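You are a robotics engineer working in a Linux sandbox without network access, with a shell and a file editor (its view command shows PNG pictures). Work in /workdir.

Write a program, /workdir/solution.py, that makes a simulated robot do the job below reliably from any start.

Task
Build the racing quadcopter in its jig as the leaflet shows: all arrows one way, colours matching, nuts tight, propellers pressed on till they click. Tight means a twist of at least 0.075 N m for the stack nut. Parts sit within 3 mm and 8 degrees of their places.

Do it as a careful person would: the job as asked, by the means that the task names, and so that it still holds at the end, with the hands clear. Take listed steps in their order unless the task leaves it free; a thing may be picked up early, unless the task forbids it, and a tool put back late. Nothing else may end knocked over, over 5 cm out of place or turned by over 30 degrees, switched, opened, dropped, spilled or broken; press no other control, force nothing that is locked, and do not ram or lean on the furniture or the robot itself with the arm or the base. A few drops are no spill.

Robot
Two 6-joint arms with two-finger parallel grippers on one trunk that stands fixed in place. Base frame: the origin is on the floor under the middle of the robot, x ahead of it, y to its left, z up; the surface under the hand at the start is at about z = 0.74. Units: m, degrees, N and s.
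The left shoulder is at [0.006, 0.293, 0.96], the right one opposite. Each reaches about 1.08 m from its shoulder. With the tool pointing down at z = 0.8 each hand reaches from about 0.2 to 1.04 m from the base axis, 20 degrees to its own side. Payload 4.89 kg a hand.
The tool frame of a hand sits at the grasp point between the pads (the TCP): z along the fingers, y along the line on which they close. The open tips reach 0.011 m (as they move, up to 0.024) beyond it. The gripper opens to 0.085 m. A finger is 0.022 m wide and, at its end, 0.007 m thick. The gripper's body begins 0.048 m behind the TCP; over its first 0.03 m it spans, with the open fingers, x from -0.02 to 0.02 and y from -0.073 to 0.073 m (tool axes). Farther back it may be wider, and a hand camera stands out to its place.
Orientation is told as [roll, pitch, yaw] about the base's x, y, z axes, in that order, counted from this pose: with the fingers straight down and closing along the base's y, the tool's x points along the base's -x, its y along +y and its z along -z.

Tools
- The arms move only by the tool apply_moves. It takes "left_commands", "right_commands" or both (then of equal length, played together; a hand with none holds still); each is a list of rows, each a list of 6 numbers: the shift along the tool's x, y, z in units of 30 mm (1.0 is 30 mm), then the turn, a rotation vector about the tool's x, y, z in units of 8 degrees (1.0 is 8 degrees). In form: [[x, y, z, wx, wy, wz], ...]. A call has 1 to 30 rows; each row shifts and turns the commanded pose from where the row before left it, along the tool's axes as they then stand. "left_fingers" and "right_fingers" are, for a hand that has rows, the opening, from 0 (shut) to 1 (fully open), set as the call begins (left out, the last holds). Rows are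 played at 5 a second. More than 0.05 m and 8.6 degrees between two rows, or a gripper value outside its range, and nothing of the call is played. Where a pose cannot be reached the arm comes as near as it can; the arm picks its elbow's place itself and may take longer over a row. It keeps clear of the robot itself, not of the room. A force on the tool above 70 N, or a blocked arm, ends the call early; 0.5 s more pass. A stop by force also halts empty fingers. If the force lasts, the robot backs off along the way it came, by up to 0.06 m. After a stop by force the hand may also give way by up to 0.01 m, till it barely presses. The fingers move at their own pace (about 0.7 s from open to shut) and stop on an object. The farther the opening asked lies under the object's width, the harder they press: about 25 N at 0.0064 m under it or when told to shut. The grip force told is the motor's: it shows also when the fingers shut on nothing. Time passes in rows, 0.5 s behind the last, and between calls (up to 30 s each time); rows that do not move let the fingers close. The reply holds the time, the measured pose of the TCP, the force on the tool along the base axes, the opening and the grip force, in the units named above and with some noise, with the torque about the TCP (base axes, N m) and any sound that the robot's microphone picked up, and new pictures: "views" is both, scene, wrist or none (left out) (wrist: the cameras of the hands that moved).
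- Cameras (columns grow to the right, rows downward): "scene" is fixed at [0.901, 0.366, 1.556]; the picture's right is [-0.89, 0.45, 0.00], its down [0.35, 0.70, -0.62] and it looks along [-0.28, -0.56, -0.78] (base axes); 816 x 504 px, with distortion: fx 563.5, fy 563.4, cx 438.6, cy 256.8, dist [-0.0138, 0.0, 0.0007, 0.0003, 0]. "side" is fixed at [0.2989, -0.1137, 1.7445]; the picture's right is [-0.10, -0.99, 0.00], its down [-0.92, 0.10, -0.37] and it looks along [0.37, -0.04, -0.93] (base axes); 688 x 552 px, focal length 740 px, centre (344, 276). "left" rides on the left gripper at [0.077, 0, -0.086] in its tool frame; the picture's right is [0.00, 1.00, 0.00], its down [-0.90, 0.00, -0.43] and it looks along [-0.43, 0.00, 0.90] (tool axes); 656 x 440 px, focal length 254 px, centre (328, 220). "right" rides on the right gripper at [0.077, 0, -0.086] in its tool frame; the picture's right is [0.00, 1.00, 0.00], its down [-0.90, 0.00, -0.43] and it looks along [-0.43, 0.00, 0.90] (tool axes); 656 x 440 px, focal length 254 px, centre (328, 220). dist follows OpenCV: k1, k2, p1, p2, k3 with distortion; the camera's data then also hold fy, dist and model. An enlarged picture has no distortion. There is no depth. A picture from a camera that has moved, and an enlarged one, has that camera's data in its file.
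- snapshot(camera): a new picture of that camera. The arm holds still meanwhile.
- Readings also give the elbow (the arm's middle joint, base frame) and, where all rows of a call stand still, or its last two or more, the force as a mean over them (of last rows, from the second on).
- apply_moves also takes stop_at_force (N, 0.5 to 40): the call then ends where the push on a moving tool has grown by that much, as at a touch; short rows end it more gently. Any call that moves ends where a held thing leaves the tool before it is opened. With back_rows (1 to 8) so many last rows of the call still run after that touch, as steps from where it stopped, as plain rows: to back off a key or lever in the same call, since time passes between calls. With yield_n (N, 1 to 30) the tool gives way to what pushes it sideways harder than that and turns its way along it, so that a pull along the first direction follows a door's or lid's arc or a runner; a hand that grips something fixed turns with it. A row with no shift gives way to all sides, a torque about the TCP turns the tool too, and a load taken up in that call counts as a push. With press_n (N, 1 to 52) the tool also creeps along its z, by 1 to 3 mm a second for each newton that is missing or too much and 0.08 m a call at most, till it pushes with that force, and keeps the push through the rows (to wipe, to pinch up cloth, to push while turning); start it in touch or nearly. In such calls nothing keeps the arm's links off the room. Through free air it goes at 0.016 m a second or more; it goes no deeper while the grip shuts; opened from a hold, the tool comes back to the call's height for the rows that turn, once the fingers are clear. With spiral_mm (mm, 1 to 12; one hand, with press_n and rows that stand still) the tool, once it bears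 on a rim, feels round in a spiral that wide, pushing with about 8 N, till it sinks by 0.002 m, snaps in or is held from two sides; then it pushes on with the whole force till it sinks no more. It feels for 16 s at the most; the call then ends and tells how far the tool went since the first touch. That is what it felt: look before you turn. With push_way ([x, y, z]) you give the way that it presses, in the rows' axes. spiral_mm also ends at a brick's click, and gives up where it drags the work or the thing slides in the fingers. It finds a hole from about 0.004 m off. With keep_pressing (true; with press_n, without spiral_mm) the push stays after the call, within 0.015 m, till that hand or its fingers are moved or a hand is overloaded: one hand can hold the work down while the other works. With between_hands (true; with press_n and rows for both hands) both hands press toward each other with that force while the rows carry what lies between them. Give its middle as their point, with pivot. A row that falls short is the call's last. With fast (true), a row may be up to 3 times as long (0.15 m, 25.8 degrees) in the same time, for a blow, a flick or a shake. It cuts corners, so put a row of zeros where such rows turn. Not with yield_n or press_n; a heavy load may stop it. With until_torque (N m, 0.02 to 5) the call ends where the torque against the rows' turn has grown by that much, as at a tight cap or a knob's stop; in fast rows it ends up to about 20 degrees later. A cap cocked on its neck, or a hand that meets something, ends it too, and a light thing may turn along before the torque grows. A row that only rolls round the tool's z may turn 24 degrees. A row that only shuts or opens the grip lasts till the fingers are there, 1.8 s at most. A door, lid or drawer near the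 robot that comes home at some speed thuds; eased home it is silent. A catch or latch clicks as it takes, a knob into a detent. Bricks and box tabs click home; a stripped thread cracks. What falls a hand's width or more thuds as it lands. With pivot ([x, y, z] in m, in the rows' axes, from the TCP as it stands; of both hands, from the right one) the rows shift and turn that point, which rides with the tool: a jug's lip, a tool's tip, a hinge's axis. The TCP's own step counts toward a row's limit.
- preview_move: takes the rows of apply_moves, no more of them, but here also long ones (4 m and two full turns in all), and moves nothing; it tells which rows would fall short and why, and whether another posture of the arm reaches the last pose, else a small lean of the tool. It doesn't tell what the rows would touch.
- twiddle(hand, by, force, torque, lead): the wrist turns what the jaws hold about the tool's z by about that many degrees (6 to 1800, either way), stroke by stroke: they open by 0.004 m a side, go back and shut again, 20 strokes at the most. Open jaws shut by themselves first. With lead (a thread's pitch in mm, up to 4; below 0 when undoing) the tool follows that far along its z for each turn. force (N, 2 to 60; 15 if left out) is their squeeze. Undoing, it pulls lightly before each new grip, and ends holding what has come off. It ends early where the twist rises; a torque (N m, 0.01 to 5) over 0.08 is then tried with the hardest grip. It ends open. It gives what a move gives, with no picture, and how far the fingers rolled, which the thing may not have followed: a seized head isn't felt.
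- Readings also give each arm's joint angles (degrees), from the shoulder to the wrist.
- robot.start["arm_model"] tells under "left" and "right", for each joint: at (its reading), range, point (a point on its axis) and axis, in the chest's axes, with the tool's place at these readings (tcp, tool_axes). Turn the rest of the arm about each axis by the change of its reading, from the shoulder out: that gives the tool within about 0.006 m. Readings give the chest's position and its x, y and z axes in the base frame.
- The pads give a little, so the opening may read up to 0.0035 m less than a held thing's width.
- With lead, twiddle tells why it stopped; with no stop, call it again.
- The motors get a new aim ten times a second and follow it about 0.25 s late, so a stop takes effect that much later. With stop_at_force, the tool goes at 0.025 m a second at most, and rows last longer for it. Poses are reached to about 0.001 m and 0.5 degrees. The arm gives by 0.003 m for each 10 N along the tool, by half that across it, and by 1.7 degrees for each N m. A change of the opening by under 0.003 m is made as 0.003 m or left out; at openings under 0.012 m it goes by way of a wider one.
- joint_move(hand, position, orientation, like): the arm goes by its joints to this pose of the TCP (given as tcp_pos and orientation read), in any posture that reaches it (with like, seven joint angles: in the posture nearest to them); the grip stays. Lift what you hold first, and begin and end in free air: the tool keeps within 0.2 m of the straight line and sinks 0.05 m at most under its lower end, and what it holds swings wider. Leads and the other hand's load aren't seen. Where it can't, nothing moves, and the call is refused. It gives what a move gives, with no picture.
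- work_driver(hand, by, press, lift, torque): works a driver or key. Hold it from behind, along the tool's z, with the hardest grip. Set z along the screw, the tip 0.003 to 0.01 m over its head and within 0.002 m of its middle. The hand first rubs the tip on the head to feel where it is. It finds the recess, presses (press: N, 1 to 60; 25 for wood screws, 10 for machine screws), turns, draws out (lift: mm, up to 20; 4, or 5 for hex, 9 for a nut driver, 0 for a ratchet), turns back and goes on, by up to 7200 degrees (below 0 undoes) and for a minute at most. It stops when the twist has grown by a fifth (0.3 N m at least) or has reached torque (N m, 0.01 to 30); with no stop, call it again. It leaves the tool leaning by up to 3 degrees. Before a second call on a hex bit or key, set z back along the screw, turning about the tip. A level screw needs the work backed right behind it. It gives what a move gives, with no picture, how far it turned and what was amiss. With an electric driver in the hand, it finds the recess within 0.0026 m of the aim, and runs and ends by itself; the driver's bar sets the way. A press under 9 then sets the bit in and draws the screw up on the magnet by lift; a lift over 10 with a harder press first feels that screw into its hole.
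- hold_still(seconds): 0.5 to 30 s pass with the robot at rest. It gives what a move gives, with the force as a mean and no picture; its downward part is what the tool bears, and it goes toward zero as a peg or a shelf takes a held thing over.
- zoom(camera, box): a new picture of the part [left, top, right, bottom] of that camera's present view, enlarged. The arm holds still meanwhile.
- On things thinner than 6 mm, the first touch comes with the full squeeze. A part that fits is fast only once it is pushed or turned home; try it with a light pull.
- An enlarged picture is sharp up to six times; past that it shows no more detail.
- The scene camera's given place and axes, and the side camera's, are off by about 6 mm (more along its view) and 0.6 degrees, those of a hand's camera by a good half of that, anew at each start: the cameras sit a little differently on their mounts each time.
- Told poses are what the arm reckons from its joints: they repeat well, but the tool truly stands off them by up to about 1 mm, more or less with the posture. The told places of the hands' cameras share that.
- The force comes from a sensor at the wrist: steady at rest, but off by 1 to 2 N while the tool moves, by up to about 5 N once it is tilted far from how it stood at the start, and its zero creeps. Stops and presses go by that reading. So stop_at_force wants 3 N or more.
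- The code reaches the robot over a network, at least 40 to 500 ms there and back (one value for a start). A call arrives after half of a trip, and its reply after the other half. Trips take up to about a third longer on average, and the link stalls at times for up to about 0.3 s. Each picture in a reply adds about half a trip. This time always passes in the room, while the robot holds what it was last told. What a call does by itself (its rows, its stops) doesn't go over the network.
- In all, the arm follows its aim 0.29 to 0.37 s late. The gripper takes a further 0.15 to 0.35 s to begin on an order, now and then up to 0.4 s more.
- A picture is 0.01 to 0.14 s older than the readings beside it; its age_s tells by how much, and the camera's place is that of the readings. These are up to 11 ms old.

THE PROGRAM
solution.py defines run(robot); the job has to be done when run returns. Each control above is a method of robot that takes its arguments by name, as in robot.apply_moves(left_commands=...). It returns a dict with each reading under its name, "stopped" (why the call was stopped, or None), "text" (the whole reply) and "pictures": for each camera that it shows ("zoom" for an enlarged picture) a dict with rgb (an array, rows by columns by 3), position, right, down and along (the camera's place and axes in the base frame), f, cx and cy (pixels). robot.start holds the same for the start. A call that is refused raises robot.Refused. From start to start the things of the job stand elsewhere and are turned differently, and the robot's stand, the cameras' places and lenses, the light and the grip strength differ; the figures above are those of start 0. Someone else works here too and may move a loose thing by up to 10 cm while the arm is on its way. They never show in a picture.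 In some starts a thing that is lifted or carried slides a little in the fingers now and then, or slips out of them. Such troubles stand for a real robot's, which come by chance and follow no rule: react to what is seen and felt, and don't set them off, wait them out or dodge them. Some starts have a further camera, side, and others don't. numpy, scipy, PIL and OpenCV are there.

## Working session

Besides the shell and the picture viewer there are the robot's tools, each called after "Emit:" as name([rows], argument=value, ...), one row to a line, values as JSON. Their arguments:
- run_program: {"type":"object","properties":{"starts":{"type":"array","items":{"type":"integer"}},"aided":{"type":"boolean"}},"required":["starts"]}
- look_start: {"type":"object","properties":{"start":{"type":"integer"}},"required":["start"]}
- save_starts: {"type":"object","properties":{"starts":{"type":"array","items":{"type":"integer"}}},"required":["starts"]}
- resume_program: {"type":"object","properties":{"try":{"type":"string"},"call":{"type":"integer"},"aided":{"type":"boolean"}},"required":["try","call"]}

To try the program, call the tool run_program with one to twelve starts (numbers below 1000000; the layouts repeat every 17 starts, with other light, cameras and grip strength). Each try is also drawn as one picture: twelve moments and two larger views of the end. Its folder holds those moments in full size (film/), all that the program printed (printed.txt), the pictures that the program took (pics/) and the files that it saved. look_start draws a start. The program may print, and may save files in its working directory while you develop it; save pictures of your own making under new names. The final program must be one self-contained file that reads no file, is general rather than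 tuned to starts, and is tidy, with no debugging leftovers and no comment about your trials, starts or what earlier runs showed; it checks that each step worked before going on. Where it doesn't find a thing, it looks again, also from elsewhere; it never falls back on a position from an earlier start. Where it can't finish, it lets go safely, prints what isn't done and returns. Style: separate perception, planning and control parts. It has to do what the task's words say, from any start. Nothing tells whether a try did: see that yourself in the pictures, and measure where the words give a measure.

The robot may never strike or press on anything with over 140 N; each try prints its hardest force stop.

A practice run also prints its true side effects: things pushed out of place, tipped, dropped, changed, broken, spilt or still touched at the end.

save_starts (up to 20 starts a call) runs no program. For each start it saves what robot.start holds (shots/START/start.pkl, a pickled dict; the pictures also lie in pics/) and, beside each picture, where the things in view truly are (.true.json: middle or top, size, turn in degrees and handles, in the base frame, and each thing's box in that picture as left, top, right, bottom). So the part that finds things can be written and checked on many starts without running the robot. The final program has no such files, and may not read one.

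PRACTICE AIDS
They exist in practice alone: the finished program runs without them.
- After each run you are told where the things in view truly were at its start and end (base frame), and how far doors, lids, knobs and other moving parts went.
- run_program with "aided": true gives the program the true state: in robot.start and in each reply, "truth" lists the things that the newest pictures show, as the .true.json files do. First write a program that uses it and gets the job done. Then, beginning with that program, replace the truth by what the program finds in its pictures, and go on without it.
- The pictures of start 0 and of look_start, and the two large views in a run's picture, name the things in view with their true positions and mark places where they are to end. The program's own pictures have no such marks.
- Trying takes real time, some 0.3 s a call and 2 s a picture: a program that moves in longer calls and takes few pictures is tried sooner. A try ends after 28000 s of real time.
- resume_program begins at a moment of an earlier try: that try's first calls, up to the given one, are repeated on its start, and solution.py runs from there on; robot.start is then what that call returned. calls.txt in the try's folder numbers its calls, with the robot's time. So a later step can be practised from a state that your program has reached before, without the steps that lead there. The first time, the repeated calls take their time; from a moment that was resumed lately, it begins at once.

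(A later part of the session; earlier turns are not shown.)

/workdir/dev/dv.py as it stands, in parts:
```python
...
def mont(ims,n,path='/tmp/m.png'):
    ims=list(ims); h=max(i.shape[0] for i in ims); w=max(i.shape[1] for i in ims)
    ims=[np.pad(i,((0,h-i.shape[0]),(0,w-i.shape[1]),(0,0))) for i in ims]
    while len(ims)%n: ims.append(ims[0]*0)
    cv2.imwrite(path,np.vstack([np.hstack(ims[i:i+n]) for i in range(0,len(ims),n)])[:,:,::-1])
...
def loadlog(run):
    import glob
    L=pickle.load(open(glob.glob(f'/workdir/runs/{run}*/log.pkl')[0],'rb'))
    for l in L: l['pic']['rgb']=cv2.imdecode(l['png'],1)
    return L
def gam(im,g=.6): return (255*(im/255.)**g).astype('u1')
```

```bash
cd /workdir; head -24 runs/006_start0/trace.txt | tail -16| cut -c1-220;  grep -E "^[A-Z]" runs/006_start0/trace.txt; cd dev; python3 -c "
from dv import *
L=loadlog('006'); mont([gam(L[i]['pic']['rgb']) for i in (4,5,6,8,9,11)],3)"
```

```text
  #9 pic3 right f=581.0
CAL [ 0.46 -1.73  3.28  0.17 -0.03 -0.11] [664.87, -181.39, 740.82, -102.35, 0.0, 0.0] 0.980590717299578
  #10 t=18.9 apply r 6 {'right_fingers': 0.412} p=[812.4, -121.2, 828.6] o=[0.2, -0.1, -101.0] F=[0.1, -0.1, 1.0] w=34.8 g=0.0
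  #11 pic4 right f=551.4
PICK bottom plate [818.95, -82.67, 740.89, -100.45, 0.0, 0.0] 0.8629629629629629
  #12 t=20.0 apply r 1  p=[812.1, -120.8, 789.8] o=[-0.1, 0.0, -100.2] F=[-1.4, -0.2, 1.0] w=34.8 g=0.0
  #13 t=21.3 apply r 3 {'stop_at_force': 6} p=[811.6, -120.8, 774.5] o=[-0.1, 0.0, -100.1] F=[0.2, 0.5, 0.7] w=34.8 g=0.0
  #14 t=23.7 apply r 4 {'right_fingers': 0.0} p=[811.6, -120.9, 774.5] o=[-0.1, 0.1, -100.1] F=[0.0, 0.4, 0.5] w=21.3 g=25.8
  #15 t=25.0 apply r 3  p=[811.3, -120.8, 869.9] o=[-0.1, 0.1, -100.1] F=[-0.6, -0.3, -0.3] w=0.0 g=19.9 stopped in row 3 (right hand): the held thing left the tool; the commanded pose is now the measured one
  #16 t=27.2 apply r 7  p=[656.3, -219.7, 809.4] o=[-0.3, 0.1, -101.9] F=[-0.3, 0.4, 0.9] w=0.0 g=20.2
  #17 pic5 right f=411.1
HELD bottom plate [-39.61, 0.54, -32.42, -0.45, 0.27, 0.9] change [-0.74, -0.06, 1.26, -0.1, 0.16, 1.0] 0.14609053497942387 [0.06 0.11 0.27 0.16 0.19 0.15]
  #18 t=28.2 apply r 1  p=[656.3, -218.9, 803.4] o=[-0.1, -1.0, -101.9] F=[-0.6, -0.5, 0.9] w=0.0 g=20.4
ERR [-0.63, -0.27, 0.15, -0.0, 0.17, -0.1]
  #19 t=29.6 apply r 3 {'stop_at_force': 8} p=[656.2, -219.3, 793.9] o=[0.0, -1.0, -101.9] F=[-0.4, -0.4, 0.9] w=0.0 g=20.4
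  #20 t=30.6 hold_ r 0 {'seconds': 0.5} p=[656.2, -219.3, 794.0] o=[0.0, -1.0, -101.9] F=[-0.3, -0.2, 0.6] w=0.0 g=20.4
CAL [ 0.46 -1.73  3.28  0.17 -0.03 -0.11] [664.87, -181.39, 740.82, -102.35, 0.0, 0.0] 0.980590717299578
PICK bottom plate [818.95, -82.67, 740.89, -100.45, 0.0, 0.0] 0.8629629629629629
HELD bottom plate [-39.61, 0.54, -32.42, -0.45, 0.27, 0.9] change [-0.74, -0.06, 1.26, -0.1, 0.16, 1.0] 0.14609053497942387 [0.06 0.11 0.27 0.16 0.19 0.15]
ERR [-0.63, -0.27, 0.15, -0.0, 0.17, -0.1]
DEPTH bottom plate [-0.24, -0.28, -1.26, -0.0, 0.27, -0.1]
BASE [-0.53, -0.35, 0.1, 0.05, -0.05, -0.23] 0.06493506493506493
PICK blue motor arm [550.66, -15.77, 740.56, -7.53, 0.0, 0.0] 0.9259259259259259
HELD blue motor arm [-78.23, -0.22, -25.22, 0.3, -0.29, 0.23] change [-0.2, -0.39, 1.06, 0.13, -0.09, 0.33] 0.9365853658536586 [0.11 0.09 0.17 0.48 0.24 0.1 ]
TARGET [0.58, 0.04, -0.02, -0.27, 0.0, 0.0] 0.09565217391304348 [0.25 0.1  0.37 0.   0.   0.45]
ERR [-0.42, 0.02, -0.12, 0.07, -0.19, 0.13]
DEPTH blue motor arm [-0.09, 0.18, 0.77, 0.07, -0.09, -0.07]
ARM [-0.06, 0.15, -0.25, 0.15, 0.16, -0.73] 0.9108910891089109
PICK red motor arm [437.44, -154.79, 740.51, 72.86, 0.0, 0.0] 0.9752475247524752
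HELD red motor arm [-77.89, -0.1, -24.9, 0.18, 0.24, 0.28] change [-0.1, 0.15, 0.88, 0.12, 0.24, 0.28] 0.8300970873786407 [0.13 0.09 0.18 0.5  0.26 0.11]
TARGET [-0.65, -0.03, -0.27, -0.06, 0.0, 0.0] 0.1168091168091168 [0.15 0.1  0.32 0.   0.   0.4 ]
ERR [0.07, -0.7, -0.23, -0.15, 0.04, 0.28]
DEPTH red motor arm [-0.13, -0.46, 1.17, -0.16, 0.14, -0.02]
ARM [-0.23, -0.28, -0.42, -0.08, -0.04, -0.9] 0.8629441624365483
```

View /tmp/m.png

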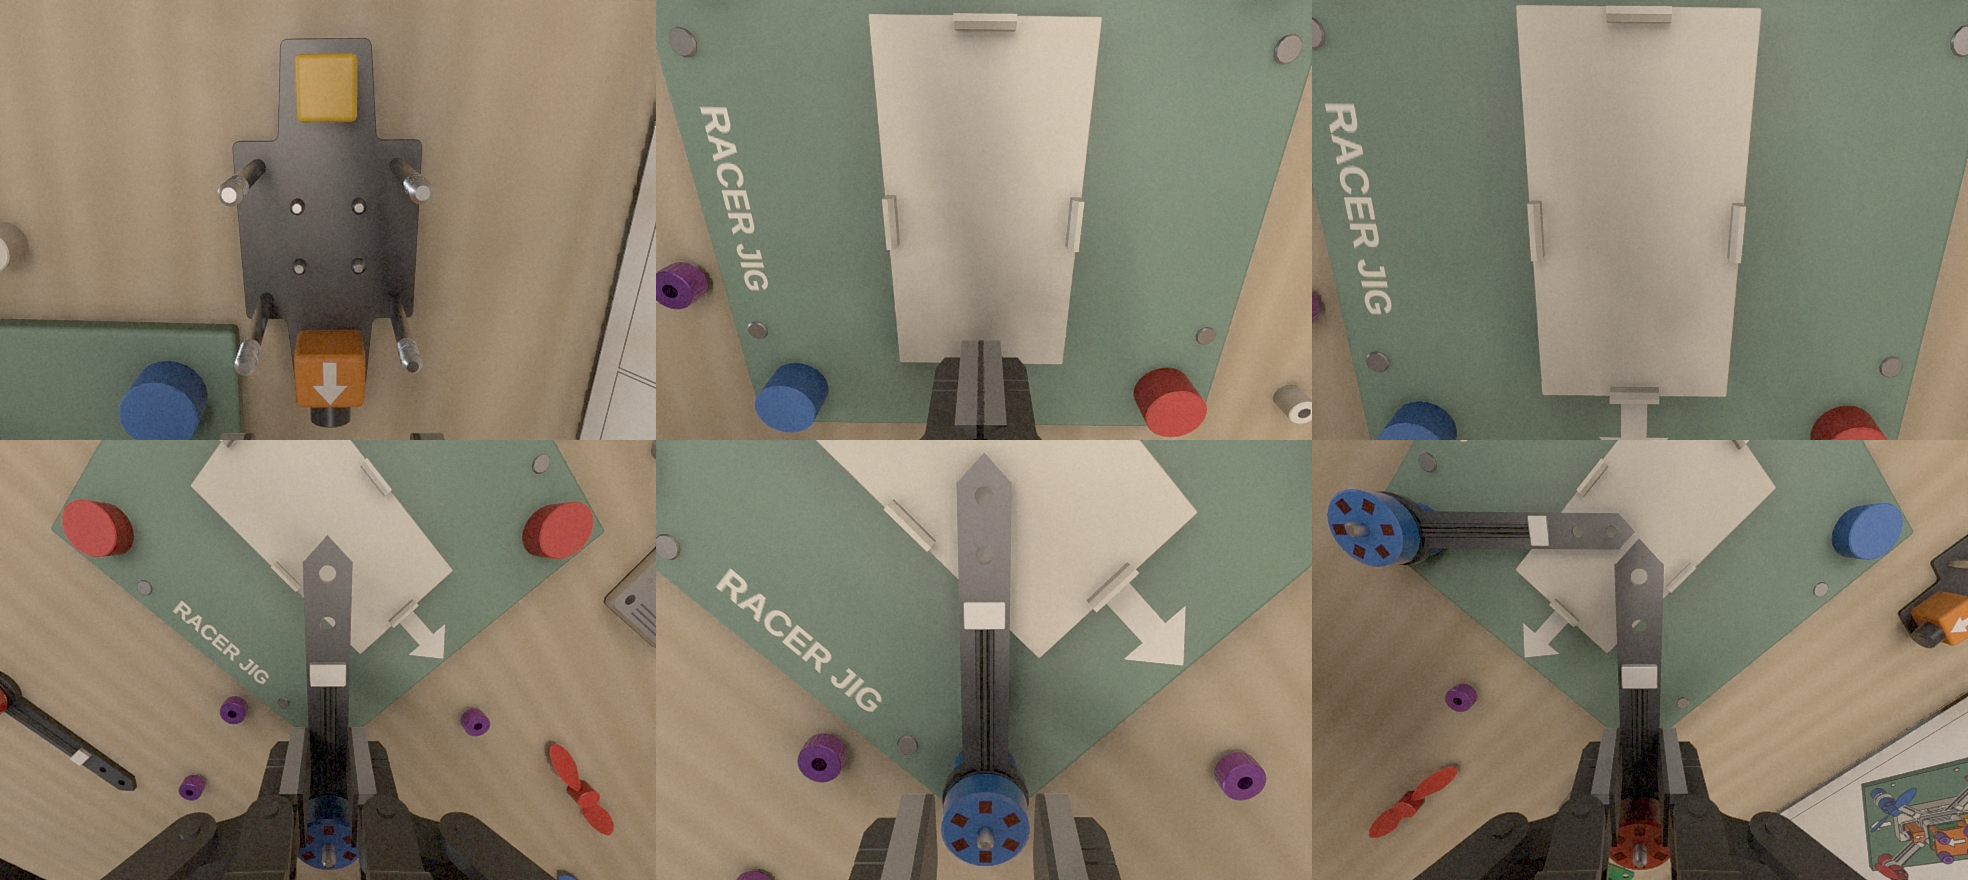

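```bash
cd /workdir; wc -l src/*.py dev/*.py
```

```text
   12 src/00_head.py
   61 src/10_geometry.py
   93 src/15_robot.py
   86 src/20_outline.py
  165 src/25_parts.py
  149 src/30_edges.py
   41 src/35_measure.py
  105 src/60_hand.py
    8 dev/build.py
   76 dev/dv.py
   19 dev/e1.py
   50 dev/e2.py
   36 dev/exp_base.py
   24 dev/g1.py
   39 dev/g2.py
   22 dev/g3.py
   20 dev/trace.py
 1006 total
```

```bash
cd /workdir; cat src/00_head.py src/10_geometry.py src/15_robot.py src/20_outline.py src/25_parts.py
```

```text
"""Builds the racing quadcopter in its jig, step by step as the leaflet shows.

The hand cameras are calibrated on the jig and survey the table. The right hand fits every
part; a part that it cannot take as it lies is first moved to a free spot by either hand.
Parts are found by fitting their outlines to the edges in the pictures.
"""
import math
from collections import namedtuple

import cv2
import numpy as np
from scipy.spatial.transform import Rotation
# ======================================================================================
# Geometry: poses are 4 x 4 matrices, lengths are in mm and angles in degrees
# ======================================================================================

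def pose(x=0.0, y=0.0, z=0.0, yaw=0.0):
    c, s = math.cos(math.radians(yaw)), math.sin(math.radians(yaw))
    return np.array([[c, -s, 0, x], [s, c, 0, y], [0, 0, 1, z], [0, 0, 0, 1.0]])


def nudge(step):
    """The pose of a shift (first three numbers) and a rotation vector (last three)."""
    result = np.eye(4)
    result[:3, :3] = cv2.Rodrigues(np.radians(np.asarray(step[3:], float)))[0]
    result[:3, 3] = step[:3]
    return result


def step_of(frame):
    """The inverse of nudge."""
    turn = Rotation.from_matrix(frame[:3, :3]).as_rotvec(degrees=True)
    return np.concatenate([frame[:3, 3], turn])


def inverse(frame):
    result = np.eye(4)
    result[:3, :3] = frame[:3, :3].T
    result[:3, 3] = -frame[:3, :3].T @ frame[:3, 3]
    return result


def apply(frame, points):
    return np.asarray(points, float) @ frame[:3, :3].T + frame[:3, 3]


def yaw_of(frame):
    return math.degrees(math.atan2(frame[1, 0] - frame[0, 1], frame[0, 0] + frame[1, 1]))


def tilt_of(frame):
    return math.degrees(math.acos(np.clip(frame[2, 2], -1, 1)))


def wrap(angle):
    return (angle + 180.0) % 360.0 - 180.0


def raised(frame, height):
    return pose(z=height) @ frame


def levelled(frame, z):
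    return pose(frame[0, 3], frame[1, 3], z, yaw_of(frame))


def apart(a, b):
    """The level distance between two poses."""
    return float(np.hypot(*(a[:2, 3] - b[:2, 3])))


def unit(vectors):
    return vectors / np.maximum(np.linalg.norm(vectors, axis=-1, keepdims=True), 1e-9)
# ======================================================================================
# The robot's shape
# ======================================================================================

FULL_OPENING = 85.0
MOST_ROWS = 30
ROW_UNITS = np.array([-1 / 30, 1 / 30, -1 / 30, -1 / 8, 1 / 8, -1 / 8])
PICTURE_SIZE = np.array([656, 440])
FOCAL_LENGTH = 253.8
CAMERA = np.array([[0.0, 0.9026, 0.4305, -76.75], [1.0, 0.0, 0.0, 0.0],
                   [0.0, 0.4305, -0.9026, 86.4], [0.0, 0.0, 0.0, 1.0]])


def tip_depth(opening):
    """How far the finger tips reach beyond the grasp point."""
    return math.sqrt(57.15 ** 2 - (opening / 2 - 5.0) ** 2) - 32.4


def box(x0, x1, y0, y1, z0, z1):
    low, high = np.array([x0, y0, z0], float), np.array([x1, y1, z1], float)
    return (low + high) / 2, np.abs(high - low) / 2


def placed_boxes(frame, boxes):
    return [(frame @ pose(*middle), half) for middle, half in boxes]


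def finger_boxes(opening, grow=0.0):
    """Boxes round the fingers and their links, in the hand's axes."""
    inner, tip = opening / 2, -tip_depth(opening)
    boxes = []
    for sign in (1, -1):
        boxes += [box(-11, 11, sign * inner, sign * (inner + 6.6), tip, tip + 38),
                  box(-8, 8, sign * (inner + 6), sign * (inner + 13), tip + 6, tip + 38),
                  box(-14, 14, sign * inner, sign * (inner + 32), tip + 39, tip + 62),
                  box(-20, 20, sign * min(inner, 8), sign * max(inner + 32, 66), tip + 62, 100)]
    return [(middle, half + grow) for middle, half in boxes]


BODY_BOXES = [box(-38, 56, -43, 43, 76, 160), box(-104, -38, -17, 17, 78, 140)]


class Arm:
    """What an arm can reach, from the robot's own arm model."""

    ROLL_RANGE = 170.0

    def __init__(self, model, chest):
        points = 1000.0 * (np.array(model["point"]) + chest)
        across = np.array(model["axis"][1])
        tcp = 1000.0 * (np.array(model["tcp"]) + chest)

        def in_plane(vector):
            return float(np.linalg.norm(vector - (vector @ across) * across))

        self.base = points[0]
        self.offset = float((points[6] - points[0]) @ across)
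        self.length = in_plane(points[3] - points[1]) + in_plane(points[4] - points[3])
        self.wrist = in_plane(points[6] - points[5]) / math.sqrt(2.0)
        self.tool = self.wrist + float(np.linalg.norm(tcp - points[6]))

    def heading(self, frame):
        """The way that the arm's plane points while the hand is at frame."""
        x, y, _ = frame[:3, 3] + self.tool * frame[:3, 2] - self.base
        aside = math.asin(np.clip(self.offset / math.hypot(x, y), -1, 1))
        return math.degrees(math.atan2(y, x) - aside)

    def roll(self, frame):
        return wrap(yaw_of(frame) - self.heading(frame))

    def spare(self, frame):
        """How much farther the arm could stretch at this pose; below zero it is out of reach."""
        plane = pose(*self.base, self.heading(frame))
        hand = inverse(plane) @ frame
        wrist = hand[:3, 3] + self.tool * hand[:3, 2] \
            - self.wrist * unit(np.cross([0.0, 1.0, 0.0], hand[:3, 2]))
        stretch = math.hypot(wrist[0], wrist[2])
        return min(self.length - 6.0 - stretch, stretch - 135.0)

    def reaches(self, frame, spare=0.0):
        return self.spare(frame) > spare and abs(self.roll(frame)) < self.ROLL_RANGE

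    def path(self, start, goal, stride):
        """Poses from start to goal, with the wrist rolling the way that its joint allows."""
        def parts(frame):
            lean = frame @ pose(yaw=-yaw_of(frame))
            return np.append(step_of(lean), self.heading(frame) + self.roll(frame))

        a, b = parts(start), parts(goal)
        turn = np.linalg.norm(b[3:6] - a[3:6]) + abs(b[6] - a[6])
        count = max(1, math.ceil(np.linalg.norm(b[:3] - a[:3]) / stride), math.ceil(turn / 8.0))
        between = [a + (b - a) * (index + 1) / count for index in range(count)]
        return [nudge(values[:6]) @ pose(yaw=values[6]) for values in between]
# ======================================================================================
# Outlines: the edges of a thing that show in a picture
# ======================================================================================

LIGHTER, EITHER, DARKER = 1, 0, -1      # the inside of an edge, against its outside
NEAR, ALWAYS, FAR = 1, 0, -1            # on which side of the thing an edge shows
FAINT_EDGE = 0.025

Edges = namedtuple("Edges", "points tangents shade side")


def edges_of(points, tangents, shade, side):
    count = len(points)
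    return Edges(np.asarray(points, float), unit(np.asarray(tangents, float)),
                 np.full(count, float(shade)), np.full(count, float(side)))


def joined(pieces):
    return Edges(*(np.concatenate(column) for column in zip(*pieces)))


def line(start, end, shade=EITHER, side=ALWAYS, gap=2.0):
    """A straight edge, with the inside on its left."""
    start, end = np.asarray(start, float), np.asarray(end, float)
    count = max(2, round(np.linalg.norm(end - start) / gap))
    points = start + np.outer((np.arange(count) + 1.0) / (count + 1.0), end - start)
    return edges_of(points, np.tile(end - start, (count, 1)), shade, side)


def polygon(corners, z, shade=EITHER, side=ALWAYS, gap=2.0):
    return joined([line((*a, z), (*b, z), shade, side, gap)
                   for a, b in zip(corners, [*corners[1:], corners[0]])])


def rectangle(x0, x1, half_width, z, shade=EITHER, side=ALWAYS, gap=2.0, trim=0.0):
    y = half_width
    ends = [((x0 + trim, -y), (x1 - trim, -y)), ((x1, trim - y), (x1, y - trim)),
            ((x1 - trim, y), (x0 + trim, y)), ((x0, y - trim), (x0, trim - y))]
    return joined([line((*a, z), (*b, z), shade, side, gap) for a, b in ends])


def arrow(tail, neck, tip, shaft, head, z, shade, gap=1.5):
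    return polygon([(tail, -shaft), (neck, -shaft), (neck, -head), (tip, 0), (neck, head),
                    (neck, shaft), (tail, shaft)], z, shade, gap=gap)


def circle(x, y, z, radius, shade=EITHER, side=ALWAYS, count=20):
    turn = (np.arange(count) + 0.5) * 2 * np.pi / count
    c, s, zero = np.cos(turn), np.sin(turn), np.zeros(count)
    return edges_of(np.stack([x + radius * c, y + radius * s, z + zero], 1),
                    np.stack([-s, c, zero], 1), shade, side)


def moved(edges, frame):
    return edges._replace(points=apply(frame, edges.points),
                          tangents=edges.tangents @ frame[:3, :3].T)


def chain(corners, foot, top, gap=2.0):
    """The edges of an upright wall: its foot where it faces the camera, else its top."""
    return joined([line((*a, z), (*b, z), side=side, gap=gap)
                   for a, b in zip(corners, corners[1:]) for z, side in ((foot, NEAR), (top, FAR))])


class Outline:
    """Fixed edges, and upright rods (x, y, radius, foot, top) whose edges move with the view."""

    def __init__(self, pieces, rods=()):
        self.edges = joined(pieces)
        self.rods = list(rods)

    def seen(self, view, frame, blinds=()):
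        """The edges that the view shows of a thing standing at frame."""
        eye = apply(inverse(frame), view.frame[:3, 3])
        pieces = [self.edges]
        for x, y, radius, foot, top in self.rods:
            way = unit(np.array([eye[0] - x, eye[1] - y]))
            dx, dy = -way[1] * radius, way[0] * radius
            pieces.append(line((x + dx, y + dy, foot), (x + dx, y + dy, top), gap=1.0))
            pieces.append(line((x - dx, y - dy, top), (x - dx, y - dy, foot), gap=1.0))
        edges = joined(pieces)
        outward = np.cross(edges.tangents, [0.0, 0.0, 1.0])
        facing = (unit(eye - edges.points) * outward).sum(1)
        keep = (edges.side == ALWAYS) | (facing * edges.side > 0.05)
        keep &= view.shows(apply(frame, edges.points), blinds)
        return Edges(*(column[keep] for column in edges))
# ======================================================================================
# The kit: each thing's outline, its solids and how it is held, with z = 0 on its underside
# ======================================================================================

CORNERS = [(1, 1), (1, -1), (-1, -1), (-1, 1)]
SCREWS = [(20.0 * a, 20.0 * b) for a, b in CORNERS]
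SCREW_TOP = 52.6
JIG_BED = 21.4
MOTOR_AT, MOTOR_TOP, SHAFT_TOP = 110.3, 22.9, 30.3

# An upright prism: a box of half sizes a and b round (x, y), grown by radius.
Solid = namedtuple("Solid", "x y a b radius foot top")
# The pads close across width at x, with their tips at one of the heights; turns are the
# hand's yaws against the part, and gaps how much wider the fingers come, best first.
Grip = namedtuple("Grip", "x width heights turns gaps")
Kind = namedtuple("Kind", "name colour outline solids symmetry grip")


def block(x0, x1, half_width, foot, top):
    return Solid((x0 + x1) / 2, 0.0, (x1 - x0) / 2, half_width, 0.0, foot, top)


def drum(x, y, radius, foot, top):
    return Solid(x, y, 0.0, 0.0, radius, foot, top)


def board(foot, top):
    return Solid(0.0, 0.0, 23.0, 23.0, 4.0, foot, top)


def patch(x, y, a, b, z, shade, gap=2.0):
    return moved(rectangle(-a, a, b, z, shade, gap=gap), pose(x, y))


def board_rim(foot, top):
    return joined([moved(chain([(27, -23), (27, 23)], foot, top), pose(yaw=turn))
                   for turn in (0, 90, 180, 270)])


def jig_kind():
    pieces = [arrow(61.1, 80.9, 97.5, 4.9, 13.3, 9.0, LIGHTER)]
    for turn in (0, 180):
        pieces += [moved(line((*a, JIG_BED), (*b, JIG_BED), LIGHTER), pose(yaw=turn))
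                   for a, b in (((11, -31.1), (56.2, -31.1)), ((56.2, -31.1), (56.2, -11)),
                                ((56.2, 11), (56.2, 31.1)), ((56.2, 31.1), (11, 31.1)))]
    solids = [block(-100, 100, 100, 0, 9), block(-56.2, 56.2, 31.1, 9, JIG_BED)]
    for a, b in CORNERS:
        pieces += [circle(78.1 * a, 78.1 * b, 24.1, 11.8, side=FAR, count=30),
                   circle(78.1 * a, 78.1 * b, 9.0, 11.8, side=NEAR, count=30)]
        solids.append(drum(78.1 * a, 78.1 * b, 12, 9, 24.1))
    solids += [Solid(54.3 * sign, 0, 1.8, 8.5, 0, JIG_BED, 27) for sign in (1, -1)]
    solids += [Solid(0, 29.3 * sign, 8.5, 1.8, 0, JIG_BED, 27) for sign in (1, -1)]
    return Kind("jig", "jig", Outline(pieces), solids, 360, None)


def bottom_plate_kind():
    rim = [[(-25, -27), (25, -27)], [(27, -25), (27, -15)], [(28, -13.8), (40, -12.8)]]
    pieces = [moved(chain(corners, 0.0, 2.6), pose(yaw=turn)) for corners in rim for turn in (0, 180)]
    pieces += [moved(chain([(27, 15), (27, 25)], 0.0, 2.6), pose(yaw=turn)) for turn in (0, 180)]
    pieces += [chain([(-28, 13.8), (-51, 12)], 0.0, 2.6), chain([(-52, 11), (-52, -11)], 0.0, 2.6),
               arrow(32.0, 39.8, 46.5, 2.0, 5.4, 25.2, LIGHTER, gap=1.0),
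               rectangle(30.2, 47.4, 10.2, 25.0, side=FAR, trim=2.0),
               rectangle(-47.9, -32.9, 7.8, 11.1, side=FAR, trim=2.0)]
    pieces += [circle(x, y, SCREW_TOP, 1.45, side=FAR, count=12) for x, y in SCREWS]
    rods = [(x, y, 2.2, 8.0, 50.0) for x, y in SCREWS]
    solids = [block(-27, 27, 27, 0, 2.6), block(-52, 52, 13, 0, 2.6), block(29.5, 48, 10.6, 2.6, 25.2),
              block(48, 55, 6.5, 8, 21), block(-48, -32.5, 8, 2.6, 11.2),
              *(drum(x, y, 2.2, 2.6, SCREW_TOP) for x, y in SCREWS)]
    return Kind("bottom plate", "orange", Outline(pieces, rods), solids, 360,
                Grip(39.0, 21.0, (9.0, 13.0), (0, 180), (14.0, 8.0)))


def motor_face():
    marks = [moved(patch(9.3, 0, 1.96, 1.96, MOTOR_TOP, EITHER, gap=1.0), pose(MOTOR_AT, 0, 0, turn))
             for turn in range(0, 360, 60)]
    return joined([*marks, circle(MOTOR_AT, 0, MOTOR_TOP, 13.1, side=FAR, count=48)])


def motor_arm_kind(colour):
    foot = circle(MOTOR_AT, 0, 0.0, 14.8, side=NEAR, count=48)
    pieces = [circle(12.7, 0, 4.7, 2.5), circle(28.3, 0, 4.7, 2.5), motor_face(),
              chain([(92, 7.5), (9.3, 7.5), (1.8, 0), (9.3, -7.5), (92, -7.5)], 0.0, 4.7),
              rectangle(41.2, 49.0, 6.3, 8.1, LIGHTER, gap=1.2),
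              Edges(*(column[foot.points[:, 0] > 99] for column in foot))]
    solids = [block(4, 100, 7.5, 0, 4.7), block(41, 49, 6.3, 4.7, 8.1),
              drum(MOTOR_AT, 0, 14.8, 0, MOTOR_TOP), drum(MOTOR_AT, 0, 2, MOTOR_TOP, SHAFT_TOP)]
    return Kind(f"{colour} motor arm", colour, Outline(pieces), solids, 360,
                Grip(78.0, 15.0, (0.8,), (0, 180), (12.0, 6.0)))


def speed_controller_kind():
    pieces = [circle(x, y, 8.0, 2.72, DARKER) for x, y in SCREWS]
    pieces += [arrow(-9.0, 5.35, 17.0, 3.4, 9.4, 8.0, DARKER),
               rectangle(-27.1, 27.1, 27.1, 8.0, side=FAR, trim=4.0)]
    pieces += [patch(0, y, 13.05, 0.55, 8.0, DARKER, gap=4.0) for y in (-24.05, -18.05, 18.05, 24.05)]
    return Kind("speed controller", "grey", Outline(pieces), [board(0, 8)], 360,
                Grip(0.0, 54.0, (1.5,), (0, 180, 90, -90), (10.0, 5.0)))


def flight_controller_kind():
    pieces = [circle(x, y, 2.0, 2.77) for x, y in SCREWS]
    pieces += [arrow(-9.7, 0.8, 9.7, 2.64, 7.2, 11.7, LIGHTER, gap=1.0), board_rim(0.0, 2.0)]
    return Kind("flight controller", "green", Outline(pieces),
                [board(0, 2), block(-12, 12, 12, 2, 11.7), block(-28.5, -23, 4.5, 2, 5.2)], 360,
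                Grip(0.0, 24.0, (4.0,), (0, 180, 90, -90), (10.0, 6.0)))


def top_plate_kind():
    pieces = [circle(x, y, 15.1, 2.7, DARKER) for x, y in SCREWS]
    pieces += [arrow(-14.1, 1.4, 14.3, 3.78, 10.3, 15.1, LIGHTER),
               rectangle(-27.05, 27.05, 27.05, 15.1, side=FAR, trim=4.0)]
    return Kind("top plate", "orange", Outline(pieces), [board(0, 15.1)], 360,
                Grip(0.0, 54.0, (6.0, 10.5), (0, 180, 90, -90), (10.0, 5.0)))


ANY_TURN = tuple(range(-180, 180, 15))


def sleeve_kind():
    pieces = [circle(0, 0, 12.0, 2.75, DARKER, count=32), circle(0, 0, 11.9, 6.05, side=FAR, count=32),
              circle(0, 0, 0.1, 6.15, side=NEAR, count=24)]
    return Kind("spacer sleeve", "white", Outline(pieces, [(0, 0, 6.2, 1.0, 11.0)]),
                [drum(0, 0, 6.2, 0, 12)], 0, Grip(0.0, 12.4, (3.0,), ANY_TURN, (12.0, 6.0)))


def nut_kind():
    pieces = [circle(0, 0, 13.0, 2.73, DARKER, count=32), circle(0, 0, 13.0, 7.62, side=FAR, count=40),
              circle(0, 0, 2.8, 7.8, side=NEAR, count=24)]
    return Kind("stack nut", "purple", Outline(pieces, [(0, 0, 7.83, 4.0, 11.0)]),
                [drum(0, 0, 7.9, 0, 13)], 0, Grip(0.0, 15.7, (4.0,), ANY_TURN, (12.0, 6.0)))


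def propeller_kind(colour, twist):
    blade = [(10, 3.55, 2.8), (16, 4.95, 3.05), (24, 7.2, 3.55), (32, 7.65, 3.3), (40, 7.2, 2.7),
             (48, 5.85, 1.85), (54, 3.95, 1.15), (57, 1.6, 0.5)]
    rim = [(x, -y, 6.2 - twist * z) for x, y, z in blade] \
        + [(x, y, 6.2 + twist * z) for x, y, z in reversed(blade)]
    pieces = [moved(line(a, b), pose(yaw=turn)) for a, b in zip(rim, rim[1:]) for turn in (0, 180)]
    pieces.append(circle(0, 0, 12.4, 7.9, count=48))
    solids = [drum(0, 0, 8, 0, 12.4), Solid(0, 0, 50, 0.5, 7, 2.5, 10)]
    return Kind(f"{colour} propeller", colour, Outline(pieces), solids, 180,
                Grip(0.0, 15.9, (3.0,), (0, 180), (12.0, 6.0)))


JIG = jig_kind()
BOTTOM_PLATE = bottom_plate_kind()
MOTOR_ARM = {colour: motor_arm_kind(colour) for colour in ("red", "blue")}
SPEED_CONTROLLER = speed_controller_kind()
SLEEVE = sleeve_kind()
FLIGHT_CONTROLLER = flight_controller_kind()
TOP_PLATE = top_plate_kind()
NUT = nut_kind()
PROPELLER = {"red": propeller_kind("red", 1), "blue": propeller_kind("blue", -1)}


def blinds_of(kind, frame):
    """The thing's solids as boxes that hide what lies behind them."""
    return [(frame @ pose(s.x, s.y, (s.foot + s.top) / 2),
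             np.array([s.a + s.radius, s.b + s.radius, (s.top - s.foot) / 2])) for s in kind.solids]


def extent_of(kind, frame, margin=0.0):
    """The corners of the thing's solids, grown sideways by the margin."""
    return apply(frame, [(s.x + i * (s.a + s.radius + margin), s.y + j * (s.b + s.radius + margin), z)
                         for s in kind.solids for i, j in CORNERS for z in (s.foot, s.top)])
```

```bash
cd /workdir; cat src/30_edges.py src/35_measure.py src/60_hand.py
```

```text
# ======================================================================================
# Perception: pictures, and fitting the parts' outlines to the edges in them
# ======================================================================================

class View:
    """A picture with its camera's pose and the boxes (the fingers) that hide things in it."""

    def __init__(self, picture, grasp_point, correction, opening):
        left, _, right = np.linalg.svd(
            np.stack([picture["right"], picture["down"], picture["along"]], axis=1))
        self.hand = pose(*grasp_point)
        self.hand[:3, :3] = left @ right @ CAMERA[:3, :3].T
        self.frame = self.hand @ CAMERA @ correction
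        self.blinds = placed_boxes(self.hand, finger_boxes(opening + 1.0, grow=1.0))
        self.rgb = np.asarray(picture["rgb"])
        self.f = float(picture["f"])
        self.centre = np.array([picture["cx"] - 0.5, picture["cy"] - 0.5])
        self._blurred = {}

    def blurred(self, sigma):
        sigma = 0.7 * 2.0 ** max(0, round(math.log2(sigma / 0.7)))
        if sigma not in self._blurred:
            self._blurred[sigma] = cv2.GaussianBlur(self.rgb.astype(np.float32), (0, 0), sigma)
        return self._blurred[sigma]

    def pixels(self, in_camera):
        return self.centre + self.f * in_camera[..., :2] / np.maximum(in_camera[..., 2:], 1.0)

    def project(self, points):
        return self.pixels(apply(inverse(self.frame), points))

    def on_level(self, pixels, z):
        """Where the rays through these pixels meet the level z."""
        flat = (np.asarray(pixels, float) - self.centre) / self.f
        rays = np.concatenate([flat, np.ones_like(flat[..., :1])], -1) @ self.frame[:3, :3].T
        eye = self.frame[:3, 3]
        return eye + rays * ((z - eye[2]) / np.minimum(rays[..., 2:], -1e-3))

    def density(self, point):
        """Pixels for each mm at this point."""
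        return self.f / max(apply(inverse(self.frame), point)[2], 1.0)

    def shows(self, points, blinds=(), border=3.0):
        height, width = self.rgb.shape[:2]
        uv = self.project(points)
        shown = ((uv > border) & (uv < [width - 1 - border, height - 1 - border])).all(-1)
        for frame, half in (*self.blinds, *blinds):
            local = inverse(frame)
            eye = apply(local, self.frame[:3, 3])
            rays = apply(local, points) - eye
            rays[np.abs(rays) < 1e-6] = 1e-6
            first, second = (-half - eye) / rays, (half - eye) / rays
            enter = np.minimum(first, second).max(-1)
            leave = np.maximum(first, second).min(-1)
            shown &= ~((enter < leave) & (enter < 1.0) & (leave > 0.0))
        return shown

    def sample(self, pixels, sigma=0.7):
        flat = np.asarray(pixels, np.float32).reshape(-1, 2)
        rows = -(-len(flat) // 1024)
        grid = np.zeros((rows * 1024, 2), np.float32)
        grid[:len(flat)] = flat
        colours = cv2.remap(self.blurred(sigma), grid.reshape(rows, 1024, 2), None,
                            cv2.INTER_LINEAR, borderMode=cv2.BORDER_REPLICATE)
        return colours.reshape(-1, 3)[:len(flat)].reshape(*np.shape(pixels)[:-1], 3)


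def edge_strength(inner, outer, shade):
    """The contrast between the colours on an edge's two sides; shade tells the lighter side."""
    level = 0.5 * (inner + outer).mean(-1) + 25.0
    change = (inner - outer) / level[..., None]
    light = change.mean(-1)
    tint = inner / (inner.mean(-1, keepdims=True) + 12.0) \
        - outer / (outer.mean(-1, keepdims=True) + 12.0)
    strength = np.sqrt(light ** 2 + 0.5 * (tint ** 2).sum(-1))
    return np.where(light * shade < 0, 0.0, strength)


def seek_edges(view, pixels, normals, shade, reach):
    """For each pixel, how far along its normal the best edge lies, and how strong that is."""
    step = max(0.75, reach / 7.0)
    count = max(3, math.ceil(reach / step))
    offsets = step * np.arange(-count - 2, count + 3)
    tangents = normals[:, ::-1] * [1, -1]
    line = pixels[:, None] + offsets[None, :, None] * normals[:, None]
    profile = sum(view.sample(line + along * step * tangents[:, None], step)
                  for along in (-3.0, -1.5, 0.0, 1.5, 3.0)) / 5.0
    strength = edge_strength(profile[:, :-2], profile[:, 2:], shade[:, None])
    before, middle, after = strength[:, :-2], strength[:, 1:-1], strength[:, 2:]
    offsets = offsets[2:-2]
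    merit = np.sqrt(middle) * (1.0 - 0.5 * (offsets / offsets[-1]) ** 2)
    best = np.where((middle >= before) & (middle >= after), merit, 0.0).argmax(1)
    rows = np.arange(len(pixels))
    a, b, c = before[rows, best], middle[rows, best], after[rows, best]
    peak = (b >= a) & (b >= c)
    between = np.where(peak, 0.5 * (c - a) / np.maximum(2 * b - a - c, 1e-6), 0.0)
    return offsets[best] + step * between, np.where(peak, b, 0.0)


def image_edges(view, edges, frame):
    """The pixels and outward normals of edges that stand at frame in the camera's axes."""
    points = apply(frame, edges.points)
    pixels = view.pixels(points)
    tangents = unit(view.pixels(points + 0.1 * edges.tangents @ frame[:3, :3].T) - pixels)
    return pixels, tangents[:, ::-1] * [-1, 1]


Sighting = namedtuple("Sighting", "view outline blinds")


def fit_edges(sightings, frames, spread, reaches):
    """Finds the parameters with which each sighting's outline lies on its picture's edges.

    frames(parameters) gives each outline's pose in its camera's axes. The parameters are
    expected within spread of zero; reaches are the widths of the search, round by round (mm).
    Returns the parameters, their deviations, and the share of the outlines that met an edge."""
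    spread = np.asarray(spread, float)
    values = np.zeros(len(spread))
    deviation, share = spread, 0.0
    for reach in reaches:
        now = frames(values)
        varied = [frames(values + 1e-3 * row) for row in np.eye(len(values))]
        slopes, gaps, trust, fine = [], [], [], []
        for index, (view, outline, blinds) in enumerate(sightings):
            edges = outline.seen(view, view.frame @ now[index], blinds)
            if len(edges.points) < 4:
                continue
            pixels, normals = image_edges(view, edges, now[index])
            density = view.f / np.median(apply(now[index], edges.points)[:, 2])
            gap, strength = seek_edges(view, pixels, normals, edges.shade, reach * density)
            slope = [((view.pixels(apply(other[index], edges.points)) - pixels) * normals).sum(1)
                     for other in varied]
            slopes.append(np.stack(slope, 1) / 1e-3 / density)
            gaps.append(gap / density)
            trust.append(np.clip((strength - FAINT_EDGE) / (3 * FAINT_EDGE), 0.0, 1.0))
            fine.append(np.full(len(gap), max(0.08, 0.5 / density)))
        if not gaps:
            return values, spread, 0.0
        slopes, gaps, trust, fine = map(np.concatenate, (slopes, gaps, trust, fine))
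        change = np.zeros(len(values))
        for scale in (0.6, 0.4, 0.25, 0.15, 0.15):
            noise = np.maximum(scale * reach, fine)
            weight = trust / (1.0 + ((gaps - slopes @ change) / noise) ** 2) ** 2 / noise ** 2 / 3
            normal = slopes.T @ (slopes * weight[:, None]) + np.diag(spread ** -2.0)
            change = np.linalg.solve(normal, slopes.T @ (weight * gaps) - values / spread ** 2)
        values = values + change
        deviation = np.sqrt(np.diag(np.linalg.inv(normal)))
        share = float(np.mean((np.abs(gaps - slopes @ change) < 2.2 * fine) & (trust > 0.1)))
    return values, deviation, share
# ======================================================================================
# Perception: measuring a thing's pose, and calibrating a hand's camera
# ======================================================================================

Fit = namedtuple("Fit", "frame share deviation")


def refine(views, outline, frame, spread, reaches, blinds=(), about=(0.0, 0.0, 0.0)):
    """Fits an outline near frame. spread is how far each of the six nudges may go about a point."""
    free = np.flatnonzero(spread)
    centre = pose(*about)
    starts = [inverse(view.frame) @ frame @ centre for view in views]

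    def change(values):
        step = np.zeros(6)
        step[free] = values
        return nudge(step) @ inverse(centre)

    def frames(values):
        step = change(values)
        return [start @ step for start in starts]

    values, deviation, share = fit_edges([Sighting(view, outline, blinds) for view in views],
                                         frames, np.asarray(spread, float)[free], reaches)
    deviations = np.zeros(6)
    deviations[free] = deviation
    return Fit(frame @ centre @ change(values), share, deviations)


def calibrate(views, jig_frame, height_spread):
    """Fits the camera's true place on its hand, and the jig's pose, to several views of the jig."""
    def jig_at(values):
        return jig_frame @ pose(*values[6:])

    def frames(values):
        return [inverse(view.hand @ CAMERA @ nudge(values[:6])) @ jig_at(values) for view in views]

    sightings = [Sighting(view, JIG.outline, ()) for view in views]
    spread = [5, 5, 5, 0.7, 0.7, 0.7, 8, 8, height_spread, 2]
    values, _, share = fit_edges(sightings, frames, spread, (9, 7, 5, 3, 2, 1.2, 0.8, 0.6))
    return nudge(values[:6]), jig_at(values), share
# ======================================================================================
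# Control: moving a hand and taking its pictures
# ======================================================================================

class Trouble(Exception):
    """A step did not work out."""


class Rig:
    """The robot and its latest readings."""

    def __init__(self, robot):
        self.robot = robot
        self.readings = dict(robot.start)
        self.left, self.right = Hand(self, "left"), Hand(self, "right")

    def call(self, name, **arguments):
        try:
            reply = getattr(self.robot, name)(**arguments)
        except self.robot.Refused as refusal:
            raise Trouble(f"{name} was refused: {refusal}") from refusal
        self.readings.update(reply)
        return reply

    def other(self, hand):
        return self.left if hand is self.right else self.right


class Hand:
    """One hand. Its pose has z up along the fingers and its camera on the side of -x."""

    def __init__(self, rig, side):
        self.rig, self.side = rig, side
        self.arm = Arm(rig.readings["arm_model"][side], rig.readings["chest position"])
        self.aim = self.pose
        self.correction = np.eye(4)

    def reading(self, name):
        return self.rig.readings[f"{self.side}_{name}"]

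    @property
    def pose(self):
        result = pose(*(1000.0 * np.asarray(self.reading("tcp_pos"))))
        result[:3, :3] = Rotation.from_euler("xyz", self.reading("orientation"), True).as_matrix()
        return result

    @property
    def width(self):
        return 1000.0 * self.reading("grip_width")

    @property
    def force(self):
        return np.asarray(self.reading("contact_force"), float)

    def play(self, steps, opening=None, **options):
        """Plays steps, given in the hand's axes, as one call."""
        rows = [(np.asarray(step) * ROW_UNITS).tolist() for step in steps]
        options[f"{self.side}_commands"] = rows
        if opening is not None:
            options[f"{self.side}_fingers"] = float(np.clip(opening / FULL_OPENING, 0.0, 1.0))
        reply = self.rig.call("apply_moves", **options)
        for step in steps:
            self.aim = self.aim @ nudge(step)
        if reply["stopped"] or "press_n" in options:
            self.aim = self.pose
        return reply

    def move(self, *goals, opening=None, stride=40.0, **options):
        """Goes through the goals in straight lines. Returns why it was stopped, or None."""
        steps, last = [], self.aim
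        for goal in goals:
            for point in self.arm.path(last, goal, stride):
                steps.append(step_of(inverse(last) @ point))
                last = point
        for first in range(0, len(steps), MOST_ROWS):
            reply = self.play(steps[first:first + MOST_ROWS], opening, **options)
            opening = None
            if reply["stopped"]:
                return reply["stopped"]
        return None

    def set_fingers(self, opening):
        return self.play([np.zeros(6)] * 4, opening)

    def rest(self):
        """Stands still for a moment, which gives a steady force reading."""
        self.rig.call("hold_still", seconds=0.5)
        return self.force

    def look(self, points=None):
        """A picture, enlarged as far as still shows all the points."""
        width, height = PICTURE_SIZE
        box = [0.0, 0.0, float(width), float(height)]
        if points is not None:
            seen = apply(inverse(self.pose @ CAMERA @ self.correction), points)
            pixels = FOCAL_LENGTH * seen[:, :2] / np.maximum(seen[:, 2:], 10.0) + PICTURE_SIZE / 2
            low, high = np.clip([pixels.min(0), pixels.max(0)], 0, PICTURE_SIZE)
            half = PICTURE_SIZE / 2 * np.clip(((high - low) / PICTURE_SIZE).max(), 1 / 6, 1)
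            middle = np.clip((low + high) / 2, half, PICTURE_SIZE - half)
            box = [float(edge) for edge in (*(middle - half), *(middle + half))]
        if box[2] - box[0] > 0.95 * width:
            picture = self.rig.call("snapshot", camera=self.side)["pictures"][self.side]
        else:
            picture = self.rig.call("zoom", camera=self.side, box=box)["pictures"]["zoom"]
        return View(picture, self.pose[:3, 3], self.correction, self.width)
```

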